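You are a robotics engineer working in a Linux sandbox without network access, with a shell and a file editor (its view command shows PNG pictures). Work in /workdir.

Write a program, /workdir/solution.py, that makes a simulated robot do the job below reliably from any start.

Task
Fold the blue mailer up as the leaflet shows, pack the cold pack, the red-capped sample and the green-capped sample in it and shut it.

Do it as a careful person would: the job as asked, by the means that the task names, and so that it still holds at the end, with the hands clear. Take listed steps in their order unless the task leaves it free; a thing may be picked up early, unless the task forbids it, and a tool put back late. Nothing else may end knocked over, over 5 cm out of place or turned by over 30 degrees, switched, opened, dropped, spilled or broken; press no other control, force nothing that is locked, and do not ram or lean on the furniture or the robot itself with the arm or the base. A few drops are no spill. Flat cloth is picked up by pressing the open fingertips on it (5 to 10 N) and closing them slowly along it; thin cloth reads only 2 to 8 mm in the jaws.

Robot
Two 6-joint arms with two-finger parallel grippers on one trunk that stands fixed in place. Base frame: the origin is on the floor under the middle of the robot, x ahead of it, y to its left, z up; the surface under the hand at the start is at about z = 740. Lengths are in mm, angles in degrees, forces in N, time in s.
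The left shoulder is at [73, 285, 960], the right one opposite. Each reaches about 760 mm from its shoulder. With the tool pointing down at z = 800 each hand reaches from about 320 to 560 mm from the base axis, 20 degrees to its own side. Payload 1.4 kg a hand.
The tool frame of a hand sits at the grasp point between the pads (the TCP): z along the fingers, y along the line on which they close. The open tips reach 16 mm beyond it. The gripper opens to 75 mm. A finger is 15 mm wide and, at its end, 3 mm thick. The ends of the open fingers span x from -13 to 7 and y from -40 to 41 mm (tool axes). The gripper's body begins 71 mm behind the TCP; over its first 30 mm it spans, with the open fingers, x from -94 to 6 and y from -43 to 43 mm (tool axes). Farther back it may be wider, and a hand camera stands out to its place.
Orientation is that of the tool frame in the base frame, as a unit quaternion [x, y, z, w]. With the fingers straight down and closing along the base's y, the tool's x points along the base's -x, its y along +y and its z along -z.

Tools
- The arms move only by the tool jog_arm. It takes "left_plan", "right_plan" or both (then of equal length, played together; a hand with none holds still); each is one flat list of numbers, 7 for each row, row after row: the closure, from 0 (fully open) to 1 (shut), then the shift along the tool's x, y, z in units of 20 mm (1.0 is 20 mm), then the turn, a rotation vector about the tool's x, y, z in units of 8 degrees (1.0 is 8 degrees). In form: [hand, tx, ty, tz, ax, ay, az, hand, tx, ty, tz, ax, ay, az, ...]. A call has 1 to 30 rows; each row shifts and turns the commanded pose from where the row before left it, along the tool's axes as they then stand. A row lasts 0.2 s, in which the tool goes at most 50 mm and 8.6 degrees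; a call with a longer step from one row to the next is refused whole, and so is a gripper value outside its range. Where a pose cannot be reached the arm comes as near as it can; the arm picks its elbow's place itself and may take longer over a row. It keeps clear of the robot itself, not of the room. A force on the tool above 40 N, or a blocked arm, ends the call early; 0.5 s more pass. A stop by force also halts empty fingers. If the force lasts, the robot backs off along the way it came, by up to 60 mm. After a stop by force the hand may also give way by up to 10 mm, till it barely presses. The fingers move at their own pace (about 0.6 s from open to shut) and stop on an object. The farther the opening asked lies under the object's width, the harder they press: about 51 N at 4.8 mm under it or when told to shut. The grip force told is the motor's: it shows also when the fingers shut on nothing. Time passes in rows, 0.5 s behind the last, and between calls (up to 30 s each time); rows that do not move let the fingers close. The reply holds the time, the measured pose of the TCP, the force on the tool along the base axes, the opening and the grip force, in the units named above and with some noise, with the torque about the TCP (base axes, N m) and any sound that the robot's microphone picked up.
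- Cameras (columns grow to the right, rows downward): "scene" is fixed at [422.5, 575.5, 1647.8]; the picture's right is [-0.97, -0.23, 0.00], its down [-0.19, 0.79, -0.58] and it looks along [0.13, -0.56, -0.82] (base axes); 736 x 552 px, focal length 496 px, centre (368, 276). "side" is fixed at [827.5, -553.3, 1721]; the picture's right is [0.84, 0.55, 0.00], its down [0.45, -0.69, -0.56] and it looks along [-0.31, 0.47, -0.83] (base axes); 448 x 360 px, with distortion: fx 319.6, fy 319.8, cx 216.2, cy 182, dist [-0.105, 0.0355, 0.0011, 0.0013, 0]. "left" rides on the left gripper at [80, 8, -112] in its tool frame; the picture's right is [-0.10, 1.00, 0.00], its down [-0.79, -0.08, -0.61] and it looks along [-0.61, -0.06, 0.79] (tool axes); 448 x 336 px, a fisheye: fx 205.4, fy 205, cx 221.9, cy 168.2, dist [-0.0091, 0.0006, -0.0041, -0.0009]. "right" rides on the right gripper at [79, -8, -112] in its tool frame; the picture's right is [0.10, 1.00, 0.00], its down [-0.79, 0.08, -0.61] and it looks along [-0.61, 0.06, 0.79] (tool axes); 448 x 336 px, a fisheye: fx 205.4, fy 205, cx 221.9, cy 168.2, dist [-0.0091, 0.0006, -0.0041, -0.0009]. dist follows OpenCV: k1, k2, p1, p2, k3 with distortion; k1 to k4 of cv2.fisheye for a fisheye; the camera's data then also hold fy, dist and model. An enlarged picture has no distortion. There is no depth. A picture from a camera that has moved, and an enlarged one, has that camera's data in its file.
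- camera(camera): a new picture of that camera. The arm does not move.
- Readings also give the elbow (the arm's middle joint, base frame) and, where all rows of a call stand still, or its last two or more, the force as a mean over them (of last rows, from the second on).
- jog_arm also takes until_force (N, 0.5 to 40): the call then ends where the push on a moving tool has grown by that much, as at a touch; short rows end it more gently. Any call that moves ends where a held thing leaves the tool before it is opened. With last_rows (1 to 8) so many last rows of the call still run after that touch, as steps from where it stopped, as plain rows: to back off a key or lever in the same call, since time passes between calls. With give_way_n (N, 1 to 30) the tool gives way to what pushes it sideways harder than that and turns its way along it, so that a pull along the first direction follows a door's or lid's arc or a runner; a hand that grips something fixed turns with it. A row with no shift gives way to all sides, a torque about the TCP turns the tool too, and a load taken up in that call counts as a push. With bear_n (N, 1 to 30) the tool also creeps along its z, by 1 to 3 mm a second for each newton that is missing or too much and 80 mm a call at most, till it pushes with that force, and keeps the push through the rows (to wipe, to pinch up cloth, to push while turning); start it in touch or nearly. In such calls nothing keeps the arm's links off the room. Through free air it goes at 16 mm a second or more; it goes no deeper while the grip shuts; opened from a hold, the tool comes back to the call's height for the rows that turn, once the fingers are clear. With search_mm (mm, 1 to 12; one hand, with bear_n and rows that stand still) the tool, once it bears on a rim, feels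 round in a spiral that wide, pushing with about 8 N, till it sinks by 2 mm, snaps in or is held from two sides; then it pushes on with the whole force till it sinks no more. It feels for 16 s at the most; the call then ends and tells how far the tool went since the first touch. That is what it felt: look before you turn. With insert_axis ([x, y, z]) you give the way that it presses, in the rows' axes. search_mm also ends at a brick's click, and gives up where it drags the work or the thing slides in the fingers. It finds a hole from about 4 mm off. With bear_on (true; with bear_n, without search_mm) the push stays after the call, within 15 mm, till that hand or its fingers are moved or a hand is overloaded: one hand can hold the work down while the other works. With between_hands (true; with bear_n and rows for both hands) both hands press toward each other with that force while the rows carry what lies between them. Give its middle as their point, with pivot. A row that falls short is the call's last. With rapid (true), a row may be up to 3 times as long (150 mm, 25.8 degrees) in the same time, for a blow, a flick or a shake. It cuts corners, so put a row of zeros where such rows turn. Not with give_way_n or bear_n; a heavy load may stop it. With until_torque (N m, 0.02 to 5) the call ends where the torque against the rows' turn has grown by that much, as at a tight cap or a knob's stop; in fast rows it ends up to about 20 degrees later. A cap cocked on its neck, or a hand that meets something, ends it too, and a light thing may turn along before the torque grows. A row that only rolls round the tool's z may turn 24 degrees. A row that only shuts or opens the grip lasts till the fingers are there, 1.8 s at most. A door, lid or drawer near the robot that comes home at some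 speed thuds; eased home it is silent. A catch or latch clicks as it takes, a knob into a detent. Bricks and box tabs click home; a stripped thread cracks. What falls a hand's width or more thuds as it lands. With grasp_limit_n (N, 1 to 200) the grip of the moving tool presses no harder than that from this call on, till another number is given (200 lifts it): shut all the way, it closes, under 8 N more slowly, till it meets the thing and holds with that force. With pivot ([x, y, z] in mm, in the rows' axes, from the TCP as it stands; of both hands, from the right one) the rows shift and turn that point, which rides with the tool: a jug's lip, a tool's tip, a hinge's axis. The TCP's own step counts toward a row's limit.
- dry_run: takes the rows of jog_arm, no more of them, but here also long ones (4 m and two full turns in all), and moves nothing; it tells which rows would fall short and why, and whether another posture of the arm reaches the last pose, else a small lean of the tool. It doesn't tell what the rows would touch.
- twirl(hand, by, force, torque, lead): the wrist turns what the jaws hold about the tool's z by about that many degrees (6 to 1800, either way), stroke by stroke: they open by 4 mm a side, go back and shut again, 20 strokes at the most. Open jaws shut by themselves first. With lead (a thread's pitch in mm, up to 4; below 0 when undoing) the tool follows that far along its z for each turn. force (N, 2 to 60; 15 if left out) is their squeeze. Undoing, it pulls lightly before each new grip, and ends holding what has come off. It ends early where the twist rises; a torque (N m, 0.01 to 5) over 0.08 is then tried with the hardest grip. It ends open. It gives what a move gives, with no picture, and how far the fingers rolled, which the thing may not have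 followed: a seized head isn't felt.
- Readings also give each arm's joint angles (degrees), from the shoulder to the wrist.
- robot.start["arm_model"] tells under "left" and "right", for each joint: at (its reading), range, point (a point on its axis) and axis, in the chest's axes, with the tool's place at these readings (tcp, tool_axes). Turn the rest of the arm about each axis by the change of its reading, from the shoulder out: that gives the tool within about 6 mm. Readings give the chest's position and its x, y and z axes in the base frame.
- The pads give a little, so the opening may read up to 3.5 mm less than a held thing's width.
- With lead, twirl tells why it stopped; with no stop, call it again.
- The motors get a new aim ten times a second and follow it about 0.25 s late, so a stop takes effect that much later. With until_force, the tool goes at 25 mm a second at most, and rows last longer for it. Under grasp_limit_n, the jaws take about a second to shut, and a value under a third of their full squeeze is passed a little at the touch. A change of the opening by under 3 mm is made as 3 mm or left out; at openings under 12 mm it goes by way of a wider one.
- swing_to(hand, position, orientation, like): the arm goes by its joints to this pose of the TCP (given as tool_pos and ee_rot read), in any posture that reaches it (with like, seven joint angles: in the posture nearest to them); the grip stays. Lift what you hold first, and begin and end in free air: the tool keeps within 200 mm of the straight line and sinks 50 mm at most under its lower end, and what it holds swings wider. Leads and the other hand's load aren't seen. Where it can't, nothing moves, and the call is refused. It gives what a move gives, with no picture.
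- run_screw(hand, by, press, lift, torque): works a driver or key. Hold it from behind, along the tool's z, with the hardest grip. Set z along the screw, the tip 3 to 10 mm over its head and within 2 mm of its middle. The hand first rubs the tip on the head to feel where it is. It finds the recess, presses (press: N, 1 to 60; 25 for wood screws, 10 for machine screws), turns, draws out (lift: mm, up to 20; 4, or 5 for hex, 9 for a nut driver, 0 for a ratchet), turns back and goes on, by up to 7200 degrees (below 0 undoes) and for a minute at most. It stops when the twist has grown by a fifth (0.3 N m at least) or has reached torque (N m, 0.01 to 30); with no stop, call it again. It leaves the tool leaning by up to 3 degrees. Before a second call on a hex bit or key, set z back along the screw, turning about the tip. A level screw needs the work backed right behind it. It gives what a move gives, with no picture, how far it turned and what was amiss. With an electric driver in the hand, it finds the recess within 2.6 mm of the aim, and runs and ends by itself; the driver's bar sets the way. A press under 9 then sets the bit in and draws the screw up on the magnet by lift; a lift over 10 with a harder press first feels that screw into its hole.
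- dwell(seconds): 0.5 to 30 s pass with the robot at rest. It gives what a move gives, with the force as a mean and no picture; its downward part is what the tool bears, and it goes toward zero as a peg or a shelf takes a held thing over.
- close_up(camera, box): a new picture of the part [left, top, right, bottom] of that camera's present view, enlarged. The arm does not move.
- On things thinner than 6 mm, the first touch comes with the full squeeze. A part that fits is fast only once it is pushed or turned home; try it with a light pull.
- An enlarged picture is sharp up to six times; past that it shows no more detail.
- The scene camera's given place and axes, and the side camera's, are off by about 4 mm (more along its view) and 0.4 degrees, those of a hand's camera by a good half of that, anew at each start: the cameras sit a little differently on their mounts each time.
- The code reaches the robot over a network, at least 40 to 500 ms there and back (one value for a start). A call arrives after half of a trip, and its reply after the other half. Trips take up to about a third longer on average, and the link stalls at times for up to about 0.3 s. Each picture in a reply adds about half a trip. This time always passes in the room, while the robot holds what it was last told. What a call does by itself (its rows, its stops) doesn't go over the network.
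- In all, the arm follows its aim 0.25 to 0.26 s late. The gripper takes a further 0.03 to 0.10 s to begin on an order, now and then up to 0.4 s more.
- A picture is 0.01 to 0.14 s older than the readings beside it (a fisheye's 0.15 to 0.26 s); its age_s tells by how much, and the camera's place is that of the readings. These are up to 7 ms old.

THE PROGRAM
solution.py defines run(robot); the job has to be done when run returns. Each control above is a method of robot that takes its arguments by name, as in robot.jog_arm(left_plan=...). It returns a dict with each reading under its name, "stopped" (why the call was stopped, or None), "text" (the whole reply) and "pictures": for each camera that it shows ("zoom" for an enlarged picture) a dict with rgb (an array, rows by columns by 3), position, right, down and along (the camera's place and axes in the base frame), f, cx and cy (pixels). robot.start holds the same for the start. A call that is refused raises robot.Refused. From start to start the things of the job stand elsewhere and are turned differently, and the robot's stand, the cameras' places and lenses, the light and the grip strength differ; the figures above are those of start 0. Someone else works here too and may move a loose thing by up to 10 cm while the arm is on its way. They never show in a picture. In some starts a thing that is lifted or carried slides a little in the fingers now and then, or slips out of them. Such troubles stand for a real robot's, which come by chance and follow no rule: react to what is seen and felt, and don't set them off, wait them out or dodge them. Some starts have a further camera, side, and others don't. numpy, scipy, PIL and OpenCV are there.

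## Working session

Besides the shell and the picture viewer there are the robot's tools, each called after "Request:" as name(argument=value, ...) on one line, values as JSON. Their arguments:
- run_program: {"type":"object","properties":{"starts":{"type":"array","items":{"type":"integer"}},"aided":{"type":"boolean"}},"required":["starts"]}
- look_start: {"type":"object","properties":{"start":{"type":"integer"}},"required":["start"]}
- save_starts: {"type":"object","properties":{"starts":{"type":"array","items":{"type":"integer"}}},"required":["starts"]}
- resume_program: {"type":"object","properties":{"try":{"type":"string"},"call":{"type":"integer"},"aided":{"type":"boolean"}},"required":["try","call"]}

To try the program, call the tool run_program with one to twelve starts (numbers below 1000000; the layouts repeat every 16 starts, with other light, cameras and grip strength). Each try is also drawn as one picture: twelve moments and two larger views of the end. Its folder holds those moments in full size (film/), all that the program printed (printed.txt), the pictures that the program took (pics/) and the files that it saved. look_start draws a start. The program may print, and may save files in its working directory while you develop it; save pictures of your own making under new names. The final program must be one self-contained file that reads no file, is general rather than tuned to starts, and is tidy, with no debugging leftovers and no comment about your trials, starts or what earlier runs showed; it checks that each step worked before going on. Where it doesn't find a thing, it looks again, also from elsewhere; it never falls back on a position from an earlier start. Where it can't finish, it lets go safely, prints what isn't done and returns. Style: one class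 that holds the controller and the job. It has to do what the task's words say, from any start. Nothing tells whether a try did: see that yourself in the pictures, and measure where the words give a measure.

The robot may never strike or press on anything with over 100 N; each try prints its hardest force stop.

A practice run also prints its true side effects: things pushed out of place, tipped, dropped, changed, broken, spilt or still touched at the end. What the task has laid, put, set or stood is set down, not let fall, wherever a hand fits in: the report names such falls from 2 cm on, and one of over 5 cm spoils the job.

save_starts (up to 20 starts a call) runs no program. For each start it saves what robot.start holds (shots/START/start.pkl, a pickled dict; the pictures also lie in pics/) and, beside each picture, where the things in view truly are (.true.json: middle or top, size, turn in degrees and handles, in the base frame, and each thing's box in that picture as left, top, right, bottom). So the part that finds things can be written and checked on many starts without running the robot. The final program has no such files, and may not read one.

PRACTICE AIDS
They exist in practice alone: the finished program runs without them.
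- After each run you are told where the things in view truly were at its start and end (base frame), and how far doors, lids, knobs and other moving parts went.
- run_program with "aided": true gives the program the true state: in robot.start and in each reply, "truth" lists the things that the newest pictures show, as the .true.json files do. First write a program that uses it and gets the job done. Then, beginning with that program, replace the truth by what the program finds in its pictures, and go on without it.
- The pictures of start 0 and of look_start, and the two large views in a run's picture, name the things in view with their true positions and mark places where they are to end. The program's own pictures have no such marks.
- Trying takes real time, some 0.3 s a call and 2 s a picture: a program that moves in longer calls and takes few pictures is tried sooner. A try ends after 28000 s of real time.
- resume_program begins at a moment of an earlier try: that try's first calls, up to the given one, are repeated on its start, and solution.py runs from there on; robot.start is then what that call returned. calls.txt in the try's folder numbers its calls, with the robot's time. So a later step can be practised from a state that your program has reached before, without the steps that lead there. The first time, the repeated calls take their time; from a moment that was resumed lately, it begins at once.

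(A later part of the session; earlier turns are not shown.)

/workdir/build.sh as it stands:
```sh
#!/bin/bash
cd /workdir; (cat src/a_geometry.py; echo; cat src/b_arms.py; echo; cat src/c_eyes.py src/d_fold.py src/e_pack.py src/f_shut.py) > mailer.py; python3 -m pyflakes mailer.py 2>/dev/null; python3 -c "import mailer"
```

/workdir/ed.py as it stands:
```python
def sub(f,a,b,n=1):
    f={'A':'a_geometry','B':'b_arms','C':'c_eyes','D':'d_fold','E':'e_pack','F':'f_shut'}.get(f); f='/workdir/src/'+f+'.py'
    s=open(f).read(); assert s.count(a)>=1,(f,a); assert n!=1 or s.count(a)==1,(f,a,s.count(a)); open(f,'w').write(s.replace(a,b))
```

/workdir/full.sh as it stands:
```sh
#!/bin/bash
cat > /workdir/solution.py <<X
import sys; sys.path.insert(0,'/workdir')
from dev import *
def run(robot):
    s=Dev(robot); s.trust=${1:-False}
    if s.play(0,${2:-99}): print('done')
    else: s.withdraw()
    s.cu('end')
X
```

```bash
cd /workdir; python3 - <<'E'
from ed import sub
sub('A','SEEN = .58','SEEN = .52')
E
./build.sh; cat src/d_fold.py
```

```text
    # Folding the tray

    @staticmethod
    def until(done, act, failure, tries=3):
        """Act until a check passes, a few times at the most."""
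        for _ in range(tries):
            if not done():
                act()
        if not done():
            raise RuntimeError(failure)

    def pressing(self, hand, x, y, force, rise=70, roll=0):
        """Aims that bring shut fingertips down on flat card: above it, touching, and pressing; y is toward the hand."""
        def aims(pitch):
            R = side_tool(SIDE[hand], rise, roll, pitch)
            place = vec(x, y * SIDE[hand], 3 + extent(R, UP))
            return self.at(place + 14 * UP, R), self.at(place, R), self.at(place, R, force=-force * UP)

        return aims(self.easiest(hand, aims, range(0, 48, 8)))

    def hold(self, hand, *spot):
        """Hold the box down with one hand, leaving the other one free."""
        if norm(self.goal[hand].tip - self.pressing(hand, *spot)[1].tip) > 6:
            self.park(OTHER[hand])
            self.approach([hand], lambda _: self.pressing(hand, *spot)[0])
            self.go(hand, 30, *self.pressing(hand, *spot))

    def slide(self):
        """Draw the flat blank to where both hands reach all of it, as far as the things beside it leave room."""
        self.look(free=HANDS[0])
        blank, (x, y) = RIM_POINT[RIM_CUT], self.centre[:2]
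        things = np.concatenate([centre + footprint(name) @ about(Z, yaw).T for name, (centre, yaw) in self.things.items()])

        def cost(place):
            ways = [place * t + self.centre * (1 - t) + blank @ about(Z, self.yaw * (1 - t)).T for t in (1, .5)]
            squeeze = max(0, 14 - cKDTree(things).query(np.concatenate(ways))[0].min())
            return norm(abs(place[:2]) - WORK_PLACE) + 20 * squeeze + .3 * abs(place[1] - y)

        place = min((vec(x + dx, y + dy, TABLE) for dx in range(-46, 67, 7) for dy in range(-60, 61, 10)), key=cost)

        def draw():
            self.approach(HANDS, lambda hand: self.pressing(hand, 0, 135, 8)[0])
            down = {hand: self.pressing(hand, 0, 135, 8)[1:] for hand in HANDS}
            self.move(30, down)
            self.centre, self.yaw = place, 0.0
            paths = {}
            for hand in HANDS:
                start, end = down[hand][1], self.pressing(hand, 0, 135, 8)[2]
                pull = start.wrench + np.r_[4 * unit(end.tip - start.tip), 0, 0, 0]
                paths[hand] = start._replace(wrench=pull), end._replace(wrench=pull), end
            self.move(40, paths)
            self.park(HANDS[0])
            self.inspect(HANDS[1], {})

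        self.until(lambda: norm(self.centre - place) < 14 and abs(self.yaw) < 3.5, draw, "the blank does not slide")
        self.near, self.far = HANDS[::1 if self.centre[1] > 0 else -1]

    def hook(self, hand, hinge, way, length, stiffness, rest, angles, tilts=(30, 8), leans=range(0, 40, 8), grab=2):
        """Aims for one open finger at a flap's free edge: by distance and height from its crease, and by fold angle."""
        hinge, way = vec(*hinge, 0), vec(*way, 0)
        camera = -AHEAD if way[1] else LEFT * SIDE[hand]

        def spot(out, up, push=0, lift=0, gap=55, tilt=tilts[1]):
            R = turn(np.cross(UP, camera) * lean) @ tool(-UP * cos(tilt) - way * sin(tilt), camera)
            return self.at(hinge + way * out + UP * (up + 5.75 * abs(R[2, 0]) + .3), R, gap, UP * lift - way * push,
                           finger=np.sign(R[:, 1] @ way))

        def under(angle, load=1, gap=None, out=0):
            c, s, tilt = cos(angle), sin(angle), np.interp(angle, (35, 82), tilts)
            push, slant = load * np.interp(angle, (0, 40, 80), (grab, grab * .75, 0)), max(angle, 90 - tilt)
            lift, depth = load * crease(stiffness, angle, rest) / (length - np.interp(angle, (80, 95), (0, 13))), min(16, length * s)
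            return spot(length * c + 1.5 * s - depth * cos(slant) + out, length * s + 1.5 - 1.5 * c - depth * sin(slant),
                        push * c + lift * s, lift * c - push * s, np.interp(angle, (60, 90), (55, 32)) if gap is None else gap, tilt)

        for lean in leans:
            if self.room(hand, spot(length + 10, 90), *map(under, angles)) > 12:
                break
        return spot, under

    def pry(self, hand, hinge, length, stiffness, now, top, first=45):
        """Stand up a flap at the hand's side: bend it off the table by friction on its edge, then get under it."""
        way = LEFT * SIDE[hand]
        spot, under = self.hook(hand, hinge, way[:2], length, stiffness, 0, (10, 45, 90, top))
        self.travel(hand, spot(length + 10, 14))
        if now < 14:
            self.go(hand, 30, spot(length + 6, 0), spot(length + 6, 0, 0, -3))
            self.braced(hand, 20, spot(length, 0, 4, -3), spot(length, 0, 8, -3))
            radius = length + (self.pose(hand)[0] - self.goal[hand].tip) @ self.axes @ way

            def arc(angle, push=7):
                return spot(radius * cos(angle), radius * sin(angle), push * cos(.65 * angle), -push * sin(.65 * angle))

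            self.braced(hand, 35, *map(arc, range(0, first + 1, 5)))
            self.braced(hand, 60, arc(first, 0), spot(length + 8, length * .7), spot(length + 10, 10, tilt=30))
        self.braced(hand, 30, spot(length + 8, 0, tilt=30), spot(length + 8, 0, 0, -2, tilt=30), spot(length - 7, 0, 2, -2, tilt=30))
        self.braced(hand, 35, *map(under, range(12, 83, 7)))
        return under

    def overfold(self, hand, under, way, start, top):
        """Push a flap far past upright and hold it there, so that it springs back to upright."""
        self.braced(hand, 40, *map(under, [*np.arange(start, top, 6), top]))
        self.press_to(hand, under(top), UP * cos(top) - way * sin(top))
        self.wait(6)
        self.braced(hand, 60, *(under(angle, max(0, (angle - 88) / (top - 88)), 32) for angle in np.linspace(top, 72, 10)))

    def start_front(self):
        """Bend the front wall off the table by the near ear."""
        hand, side = self.near, SIDE[self.near]
        ear = "front ear", side

        def on_ear(pitch, angle, gap=0, load=1):
            Q, shift = lie(ear, {"front": angle, ear: 82})
            normal, place, along = Q[:, 2] * -side, shift + Q @ vec(-98, 143 * side, 0), vec(sin(pitch - angle), 0, -cos(pitch - angle))
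            along -= normal * (along @ normal)
            R, arm = tool(along, np.cross(normal, along)), (place - (-61.5, 0, 1.5)) * (1, 0, 1)
            return self.at(place + R[:, 2] * 6, R, gap, load * np.cross(LEFT, arm) / (arm @ arm) * (15 + angle))

        self.hold(self.far, -40, 45, 18)
        self.pry(hand, (-82, 95 * side), 57.4, .93, self.folds[ear], 82)
        holding = partial(on_ear, self.easiest(hand, lambda pitch: (on_ear(pitch, 0), on_ear(pitch, 45)), range(24, 2, -2)))
        self.go(hand, 40, holding(0, 30, 0))
        if self.pinch({hand: holding(0, 0, 0)}, 20):
            self.go(hand, 30, *map(holding, range(0, 46, 3)))
            self.wait(3)
            self.go(hand, 40, holding(35), holding(25, 0, 0))
        self.let_go(hand, 30)
        self.inspect(hand, {"front": (0, 23, 42), ear: (0, 47, 75)})

    def flatten_ear(self):
        """Press the near front ear back, since a bent ear would jam the wall."""
        hand, ear = self.near, ("front ear", SIDE[self.near])

        def on_ear(angle, clear=0):
            Q, shift = lie(ear, {"front": self.folds["front"], ear: angle})
            return self.at(shift + Q @ vec(-95, 140 * SIDE[hand], 1.5 + clear) + 1.5 * UP, DOWN, 0, Q[:, 2] * (0 if clear else -.6))

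        start = self.folds[ear]
        self.travel(hand, on_ear(start, 14))
        self.go(hand, 50, *map(on_ear, np.linspace(start, -4, 6)))
        self.wait(8)
        self.go(hand, 60, on_ear(25, 14))
        self.inspect(hand, {"front": (0, 17, 35), ear: (-6, 11, 45)})

    def push_front(self, hand, top):
        """Push the front wall from outside: far over, to crease it, or just upright, where its crease then holds it."""
        now, creased = self.folds["front"], top < 100
        _, under = self.hook(hand, (-61.5, -24 * SIDE[hand]), (-1, 0), 73, 3 if creased else 8.5, 76 if creased else now,
                             (now, 90, top), (4, 2), (30,), 0 if creased else 2.5)
        self.travel(hand, under(now - 8 * creased, 0, out=12))
        if creased:
            self.go(hand, 40, *map(under, (70, 80, top, 80, 70)))
        else:
            self.overfold(hand, under, -AHEAD, now, top)
        ears = {("front ear", side): (-15, -3, 15) for side in (1, -1) if not creased}
        self.inspect(hand, {"front": (12, 84, 100), **ears})

    def raise_front(self):
        def push():
            self.hold(self.far, 20, 84, 15, 58, 10)
            self.push_front(self.near, 147)

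        self.until(lambda: self.folds["front"] > 12, self.start_front, "the front wall does not come off the table", 4)
        self.until(lambda: self.folds["front ear", SIDE[self.near]] < 18, self.flatten_ear, "the front ear stays bent")
        self.until(lambda: self.folds["front"] > 74, push, "the front wall does not stay up")

    def fold_front_ear(self, hand):
        ear, side = ("front ear", SIDE[hand]), SIDE[hand]
        R = side_tool(side, 90, roll=40, pitch=8)

        def on_ear(angle, clear=0):
            Q, shift = lie(ear, {"front": self.folds["front"], ear: angle})
            push = 0 if clear else np.interp(angle, (0, 90, 170), (.12, .8, 1.35))
            return self.at(shift + Q @ vec(-99.5, 139 * side, -1.5 - clear - extent(R, Q[:, 2])), R, 0, Q[:, 2] * push)

        def push():
            self.hold(OTHER[hand], 10, 70, 15, 62, 5)
            self.travel(hand, on_ear(self.folds[ear], 16))
            self.go(hand, 50, *map(on_ear, np.linspace(self.folds[ear], 160, 20)))
            self.press_to(hand, on_ear(160), self.axes.T @ unit(on_ear(160).wrench[:3]))
            self.wait(6)
            self.go(hand, 60, *(on_ear(angle, 2) for angle in np.linspace(160, 70, 10)))
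            self.inspect(hand, {"front": (58, 70, 94), ear: (0, 90, 112)})

        self.until(lambda: self.folds[ear] > 80, push, "a front ear does not stay folded")

    def fold_back_ear(self, hand):
        ear, side = ("back ear", SIDE[hand]), SIDE[hand]

        def flip():
            self.hold(OTHER[hand], 78, 58, 15, 77)
            self.overfold(hand, self.pry(hand, (84, 95 * side), 57.4, .93, self.folds[ear], 155), LEFT * side, 82, 155)
            self.inspect(hand, {ear: (0, 91, 112)})

        self.until(lambda: self.folds[ear] > 76, flip, "a back ear does not stay folded", 4)

    def raise_side(self, hand):
        """Take a side strip by its end and crease the outer wall, so that the strip stands off the table."""
        side = SIDE[hand]
        outer, top, inner = (("outer", side), ("top", side), ("inner", side))

        def lift():
            self.hold(OTHER[hand], 0, 10, 16, 82)
            end = self.pry(hand, (0, 175 * side), 75, 2.5, self.folds[top] + self.folds[inner], 82, 55)(82, 1, 0)
            pitch = np.degrees(np.arcsin(self.axes[:, 0] @ end.axes[:, 2]))

            def on_end(angle, rise, load=1):
                Q, shift = lie(inner, {outer: angle, top: (rise - angle) / 2, inner: (rise - angle) / 2})
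                return self.at(shift + Q @ vec(0, 235 * side, 0), side_tool(side, rise, pitch=pitch), 0,
                               vec(0, -side * sin(angle), cos(angle)) * load * crease(5, angle) / 73)

            if self.pinch({hand: end}):
                self.go(hand, 50, *(on_end(angle, np.interp(angle, (0, 45, 85), (82, 68, 78))) for angle in range(15, 86, 5)))
                self.wait(2)
                self.go(hand, 60, on_end(65, 66, .5), on_end(46, 58, 0))
            self.let_go(hand, 30)
            self.inspect(hand, {outer: (0, 41, 60), inner: (-10, 13, 50)})

        self.until(lambda: self.folds[outer] > 25, lift, "a side wall does not come off the table", 4)

    def fold_ears(self):
        self.fold_front_ear(self.near)
        self.fold_front_ear(self.far)
        self.fold_back_ear(self.far)
        self.fold_back_ear(self.near)

    def raise_sides(self):
        def nudge():
            self.hold(self.near, 20, 58, 12, 73)
            self.push_front(self.far, 90)

        self.raise_side(self.far)
        self.until(lambda: self.folds["front"] > 80, nudge, "the front wall leans outward")
        self.raise_side(self.near)

    def take_back_ear(self, hand, up, deep, pitches):
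        """Pinch a back ear at a height up the back wall and a depth from it."""
        def aims(pitch):
            Q, shift = lie("back", self.folds)
            R, place = side_tool(SIDE[hand], 90, pitch=pitch), shift + Q @ vec(61.5 + up, 95 * SIDE[hand], deep)
            return self.at(place, R), self.at(place - R[:, 2] * 45, R)

        self.take([hand], lambda _: aims(self.easiest(hand, aims, pitches))[0], 44, 200)

    def bearing(self, hand, angle, by=0, load=1):
        """The aim of a hand on a back ear, turned on with the wall, that holds the wall at an angle and the floor down."""
        hinge, Q, weight = self.centre + self.axes @ vec(61.5, 60 * SIDE[hand], 1.5), turn(-self.axes[:, 1] * by), -5 * UP
        tip = hinge + Q @ (self.goal[hand].tip - hinge)
        torque = np.cross(hinge - tip, weight) - self.axes[:, 1] * crease(8, angle)
        return Aim(tip, Q @ self.goal[hand].axes, 0, load * np.r_[weight, torque])

    def raise_back(self):
        """Raise the back wall by its ears, hand over hand; the near hand goes on holding it."""
        def turn_to(angle):
            now = self.folds["back"]
            self.go(self.near, 40, *(self.bearing(self.near, a, a - now) for a in np.linspace(now, angle, 9)))
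            self.folds["back"] = angle
            self.look({"back": (angle - 24, angle, angle + 9), "lid": (-15, -3, 9)}, self.far)

        def pass_to(hand, *grip):
            angle, other = self.folds["back"], OTHER[hand]
            self.take_back_ear(hand, *grip)
            self.move(40, {hand: [self.bearing(hand, angle)], other: [self.bearing(other, angle, load=0)]})
            self.let_go(other, 44)

        self.park(self.far)
        self.take_back_ear(self.near, 40, 32, (4, 8, 12))
        turn_to(50)
        pass_to(self.far, 38, 36, (16, 22, 28, 34))
        pass_to(self.near, 52, 28, (10, 14))
        self.park(self.far)
        self.until(lambda: 86 < self.folds["back"] < 91, lambda: turn_to(88), "the back wall does not stand upright", 5)

    def roll(self, hand):
        """Roll a side strip over the ears with one finger while the other backs it, and press its tabs into the slots."""
        side = SIDE[hand]
        outer, top, inner = (("outer", side), ("top", side), ("inner", side))
        start, bent, upright = self.folds[outer], self.folds[top] + self.folds[inner], side_tool(side, 90, pitch=35)

        def on_inner(angle, curl, radius, clear=0):
            Q, shift = lie(inner, {outer: angle, top: curl / 2, inner: curl / 2})
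            place = shift + Q @ vec(10, (178 + radius) * side, -2.5 - clear)
            tilt = np.interp(angle + curl, (60, 110, 180, 225, 270), (50, 48, 28, 15, 0))
            gap = np.clip((100.3 - side * place[1]) / cos(tilt) + max(0, 90 - curl) / 2, 0, 68) if angle >= 90 else 30
            force = Q[:, 2] * ((crease(5, angle, start - 8) + 40) / (radius + 73) if curl <= 30 else 170 / (radius + 6.7 * cos(curl / 2)))
            force[1] = -side * max(-side * force[1], 2) if curl > 70 else force[1]
            return self.at(place, about(X, -side * tilt) @ upright, gap, force * (clear == 0), finger=-side)

        def astride(height, gap, press=0):
            return self.at((10, (100.3 - max(gap, 11) / 2) * side, height), upright, gap, -press * UP,
                           np.cross(upright @ (6, 0, -80), -press * UP))

        def latch():
            for gap in (26, 14):
                self.go(hand, 30, astride(10, gap), grip=200)
            for press in (20, 26, 31):
                for gap in (13, 7, 12):
                    self.go(hand, 30, astride(14, gap, press))
                self.wait(3)
            self.go(hand, 30, astride(14, 12))

        self.travel(hand, on_inner(start, bent, 40, 14))
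        self.braced(hand, 50, *(on_inner(a, np.interp(a, (start, 90), (bent, 30)), 40) for a in np.linspace(start, 90, 8)))
        self.braced(hand, 30, *between(on_inner, (90, 30, 40), (90, 90, 48), (90, 136, 52), (90, 150, 62)))
        self.go(hand, 30, astride(10, 40))
        self.sounds = ""
        self.folds.update({outer: 90, top: 90, inner: 90})
        self.until(lambda: "click" in self.sounds, latch, "an inner wall does not click into its slots", 6)

    def roll_sides(self):
        self.roll(self.far)
        self.go(self.far, 30, self.shifted(self.far, gap=0), grip=25)
        self.let_go(self.near, 44)
        self.inspect(self.near, {"back": (78, 87, 93)})
        self.roll(self.near)
        for hand in HANDS:
            self.let_go(hand, 30, 110)
        self.park(self.far)
        self.inspect(self.near, {"back": (84, 89, 93), "front": (84, 89, 93)})
```

```bash
cd /workdir; cat src/f_shut.py; cat retries.py st.sh
```

```text
    # Shutting the lid

    def on_wing(self, hand, lid, fold, share=0):
        """The aim of a hand on a wing's upper edge, bearing a share of the lid's spring. The hands lean differently, so
        that their wrists pass each other."""
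        side, folds, lean = SIDE[hand], {"back": 89, "lid": lid, ("wing", SIDE[hand]): fold}, 37.5 + 4.5 * SIDE[hand]
        (Q, shift), across = lie(("wing", side), folds), lie("lid", folds)[0][:, 0]
        R, place = tool(Q @ vec(-cos(lean), -side * sin(lean), 0), Q[:, 1] * side), shift + Q @ vec(210.5, 136 * side, 0)
        return self.at(place, R, 0, -UP * share * crease(12, lid) / max(40, 62 - place[0]), across * side * crease(6, fold) * (share > 0))

    def on_tuck(self, hand, lid, tuck, lid_torque=0, tuck_torque=0):
        """The aim of a hand on the tuck flap's side, loading the lid's crease and the flap's with these torques."""
        Q, shift = lie("tuck", {"back": 90, "lid": lid, "tuck": tuck})
        R, force = tool(Q @ vec(-sin(72), -SIDE[hand] * cos(72), 0), Q[:, 1] * SIDE[hand]), UP * (tuck_torque - lid_torque) / (121 * sin(lid))
        return self.at(shift + Q @ vec(301.5, 58 * SIDE[hand], 0), R, 0, force, -LEFT * tuck_torque - np.cross(Q[:, 0] * 46, force))

    def fold_wings(self):
        """Pinch both wings, draw the box between the hands, fold the wings, and tip the lid till the walls catch them."""
        lid = self.folds["lid"] + self.folds["back"] - 89
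        self.take(HANDS, lambda hand: self.on_wing(hand, lid, 0), 36)
        self.centre, self.yaw = vec(*SHUT_PLACE, TABLE), 0.0
        self.move(40, {hand: [self.on_wing(hand, 0, 0)] for hand in HANDS})
        self.look()
        self.move(40, {hand: [self.on_wing(hand, 0, fold, share=.5) for fold in np.linspace(0, 94, 15)] for hand in HANDS})
        self.move(40, {hand: between(partial(self.on_wing, hand), (0, 94, .5), (42, 97, .5)) for hand in HANDS})
        self.folds.update({"back": 89, "lid": 42, ("wing", 1): 92, ("wing", -1): 92})
        self.look({"lid": (21, 42, 51)})
        if self.folds["lid"] < 32:
            raise RuntimeError("the wings do not go in between the walls")

    def leave_wing(self, hand):
        self.go(hand, 40, self.on_wing(hand, 42, 91))
        self.let_go(hand, 14)
        aside = self.shifted(hand, (0, 80 * SIDE[hand], 15))
        self.go(hand, 150, aside._replace(axes=about(Y, 25) @ aside.axes))

    def anchor(self, hand):
        """Hold the box down by the top of a side wall, beside the lid."""
        R = side_tool(SIDE[hand], 40, pitch=10)

        def on_wall(y, up, force=0):
            return self.at((44, y * SIDE[hand], 76 + extent(R, UP) + up), R, force=-force * UP)

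        def press():
            self.travel(hand, on_wall(115, 18))
            self.go(hand, 40, on_wall(100, 10), on_wall(98, 5), on_wall(91.5, 3), on_wall(91.5, 0), on_wall(91.5, 0, 16))

        self.until(lambda: norm(self.pose(hand)[0] - on_wall(93, -3).tip) < 9, press, "the box cannot be held down")

    def crease_lid(self):
        """Take the lid over by the tuck flap, crease it with the wings inside, and give the flap a first bend."""
        hand, other = HANDS[::-1]
        on_tuck = partial(self.on_tuck, hand)

        def bend():
            lid, tuck = self.folds["lid"], self.folds["tuck"]
            self.anchor(other)
            if not .8 < self.opening(hand) < 7:
                self.take([hand], lambda _: on_tuck(lid, tuck), 40)
            self.braced(hand, 35, *between(on_tuck, (lid, tuck, crease(12, lid, 44), 0), (min(lid, 55), 20, 0, 280), (34, 47, -150, 330)))
            self.wait(5)
            self.braced(hand, 35, *between(on_tuck, (34, 47, -150, 330), (46, 24, 100, 0)))
            self.let_go(hand, 40)
            self.inspect(hand, {"lid": (24, 44, 72), "tuck": (0, 20, 45)})

        self.go(other, 40, self.on_wing(other, 42, 94, share=1))
        self.leave_wing(hand)
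        self.take([hand], lambda _: on_tuck(41, 0), 40)
        self.go(hand, 40, on_tuck(42, 0, 220))
        self.leave_wing(other)
        self.inspect(other, {"lid": (30, 42, 51)})
        self.go(hand, 35, *between(on_tuck, (42, 0, 220), (70, 0, 380)))
        self.folds["lid"] = 70
        self.look({"lid": (52, 70, 79)}, other)
        self.until(lambda: self.folds["tuck"] > 12, bend, "the tuck flap does not bend")

    def crease_tuck(self):
        """Fold the tuck flap over by its edge, with the sloping backs of the shut fingers."""
        hand, other = HANDS[::-1]

        def on_edge(lid, tuck, tuck_torque=0, lid_torque=0, clear=0):
            Q, shift = lie("tuck", {"back": 90, "lid": lid, "tuck": tuck})
            R, normal = about(Y, -np.interp(lid + tuck, (70, 155), (12, 36))) @ DOWN, tuck_torque / 65
            along = np.clip((normal * (65 + 121 * cos(tuck)) - lid_torque) / (121 * sin(tuck) + 1), -normal, 3 * normal)
            place = shift + Q @ vec(320.5, -64 * SIDE[hand], -1.5) + R @ vec(16.3 + .74 * clear, 0, 11.8 - .67 * clear)
            return self.at(place, R, 0, Q[:, 2] * normal - Q[:, 0] * along)

        def push():
            lid, tuck = self.folds["lid"], self.folds["tuck"]
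            self.travel(hand, on_edge(lid, tuck, clear=22))
            self.anchor(other)
            self.go(hand, 40, on_edge(lid, tuck, clear=2))
            self.braced(hand, 35, *between(on_edge, (lid, tuck, 0, 0), (lid + 1, tuck + 3, 120, 150), (lid + 2, tuck + 18, 190, 150),
                                           (48, max(60, tuck + 22), 210, 150), (48, 85, 210, 100), (46, 111, 220, 0)))
            self.wait(3)
            self.braced(hand, 35, *(on_edge(46, tuck, 220 * max(0, tuck - 70) / 38, clear=(108 - tuck) * .15)
                                    for tuck in np.linspace(108, 50, 8)))
            self.inspect(hand, {"lid": (24, 46, 72), "tuck": (9, 63, 84)})

        self.until(lambda: self.folds["tuck"] > 48, push, "the tuck flap does not stay folded")

    def shut_lid(self):
        """With one finger on the tuck flap and one on the lid, steer the flap in behind the front wall; press the lid home."""
        hand, other = HANDS[::-1]

        def spanning(pitch):
            across = vec(cos(pitch), 0, sin(pitch))
            return across, np.cross(across, LEFT), turn(across * -32 * SIDE[hand]) @ tool(np.cross(LEFT, across), LEFT * SIDE[hand])

        def astride(lid, tuck, pitch, tuck_torque=0, lid_torque=0, spare=75, up=0):
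            folds = {"back": 89, "lid": lid, "tuck": tuck}
            (L, origin), (Q, shift), (across, above, R) = lie("lid", folds), lie("tuck", folds), spanning(pitch)
            place = shift + Q @ vec(293.5, -50 * SIDE[hand], -1.5)
            gap = min(75, spare - (1.5 + (place - origin) @ L[:, 2]) / (across @ L[:, 2]))
            return self.at(place + across * gap / 2 + above * (up + 3), R, gap, Q[:, 2] * tuck_torque / 38 + L[:, 2] * lid_torque / 97)

        def on_lid(lid, force, pitch, gap):
            (L, origin), (across, above, R) = lie("lid", {"back": 89, "lid": lid}), spanning(pitch)
            return self.at(origin + L @ vec(231.5, -50 * SIDE[hand], -1.5) - across * gap / 2 + 3 * above, R, gap, L[:, 2] * force)

        def steer(lid, tuck):
            self.anchor(other)
            self.travel(hand, astride(lid, tuck, 20, up=40))
            self.go(hand, 60, astride(lid, tuck, 20, up=8))
            keys = ((lid, tuck, 20, 0, 0, 75), (lid, tuck + 3, 20, 60, 0, 75), (lid + 1, 85, 22, 130, 0, 75), (lid + 1, 100, 25, 165, 0, 60),
                    (lid + 1, 113, 30, 200, 0, 20), (lid + 1, 113, 30, 200, 0, 0), (lid + 6, 113, 35, 200, 250, 0),
                    (60, 113, 42, 200, 300, 0), (68, 112, 48, 190, 330, 0))
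            for pair in zip(keys, keys[1:]):
                self.braced(hand, 35, *between(astride, *pair))
            gap = self.goal[hand].gap
            self.braced(hand, 35, *between(on_lid, (68, 3.5, 48, gap), (69, 3.5, 35, gap + 14), (70, 3.5, 20, 72), (78, 4, 20, 72)))
            self.folds.update(lid=78, tuck=100)
            self.go(other, 40, self.shifted(other), self.shifted(other, (0, 25 * SIDE[other], 20)))
            self.park(other)

        def shut():
            if self.folds["lid"] < 68:
                steer(self.folds["lid"], self.folds["tuck"])
            else:
                self.travel(hand, on_lid(self.folds["lid"] - 10, 0, 20, 72))
            self.go(hand, 35, *between(on_lid, (self.folds["lid"], 4, 20, 72), (90, 7, 20, 72), (90, 12, 20, 72)))
            self.wait(8)
            self.lift_off(hand, 40)
            self.inspect(hand, {"lid": (36, 90, 96), "tuck": (54, 90, 114)})

        self.until(lambda: self.folds["back"] + self.folds["lid"] > 173, shut, "the lid does not stay shut")
        if self.folds["tuck"] < 78:
            raise RuntimeError("the tuck flap is not inside the box")

    # The job

    def steps(self):
        return (("find the mailer and the things", self.survey), ("slide the blank into reach", self.slide),
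                ("raise the front wall", self.raise_front), ("fold the ears", self.fold_ears),
                ("raise the side walls", self.raise_sides), ("raise the back wall", self.raise_back),
                ("roll the inner walls", self.roll_sides), ("pack the three things", self.pack),
                ("fold the wings", self.fold_wings), ("crease the lid", self.crease_lid),
                ("fold the tuck flap", self.crease_tuck), ("shut the lid", self.shut_lid))

    def withdraw(self):
        """Put back a carried thing, let go of the card and take the hands away, as far as that can be done."""
        with suppress(RuntimeError, self.robot.Refused):
            if self.load:
                hand, above, down = self.load
                self.travel(hand, above, 120, 40)
                self.go(hand, 40, down)
        for act in (lambda hand: self.let_go(hand, min(75, self.opening(hand) + 12), 30), self.park):
            for hand in HANDS:
                with suppress(RuntimeError, self.robot.Refused):
                    act(hand)

    def run(self):
        steps = self.steps()
        for k, (_, step) in enumerate(steps):
            try:
                step()
            except (RuntimeError, ValueError, self.robot.Refused) as trouble:
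                self.withdraw()
                print(f"Stopped because {trouble}. Not done:", ", ".join(name for name, _ in steps[k:]))
                return
        print("The mailer is folded, packed and shut.")


def run(robot):
    Mailer(robot).run()
"retries.py GLOB: which actions ran more often than usual, lowest shares, stops"
import sys,glob,re,collections
for d in sorted(sum((glob.glob('runs/'+g) for g in sys.argv[1].split()),[])):
    L=open(d+'/log.txt').read().split('\n'); c=collections.Counter(l.split()[2] for l in L if ' LOOK ' in l)
    usual={'slide':1,'slide/draw/approach':1,'slide/draw':1}
    lo=sorted((max(map(float,re.search(r'\[([^\]]*)\]',l)[1].split())),l.split()[2]) for l in L if ' LOOK ' in l)[:2]
    st=[l.split()[0]+' '+re.sub(r'stopped in row \d+ ','',l.split('>>')[1])[:60] for l in L if '>>' in l and 'heard' not in l and 'held thing' not in l]
    lat=sum('latch' in l and 'wait' not in l for l in L)
    print(d[5:],' '.join(f"{k.split('/',1)[-1]}:{v}" for k,v in c.items() if v!=collections.Counter(dict(pack=1)).get(k,v) or v>(2 if re.search('ear|side|turn_to|take_back|roll|crease_lid$|fold_wings$',k) else 3 if 'pack' in k else 1)),'| latch',lat,'|',lo,st)
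#!/bin/bash
# st.sh RUNGLOB FROMSTEP [TOSTEP] : compact log of steps
for r in $(ls -d /workdir/runs/$1/); do echo $r; sed 's/; the commanded pose.*//; s/roll\/latch //; s/stopped in row/stop/; s/the held thing left the tool/left/; s/ col\[[^]]*\]//; s/ red\[[^]]*\]//; s/ gre\[[^]]*\]//; s/out of reach, approached as far as the arm can/OOR/' $r/log.txt | awk -v a=$2 -v b=${3:-99} '$2=="===="{k=$3} k>=a&&k<=b' | grep -v "${V:-park/travel}" | cut -c1-${W:-170}; done
```

```bash
cd /workdir; ./full.sh; cat solution.py
```

```text
import sys; sys.path.insert(0,'/workdir')
from dev import *
def run(robot):
    s=Dev(robot); s.trust=False
    if s.play(0,99): print('done')
    else: s.withdraw()
    s.cu('end')
```

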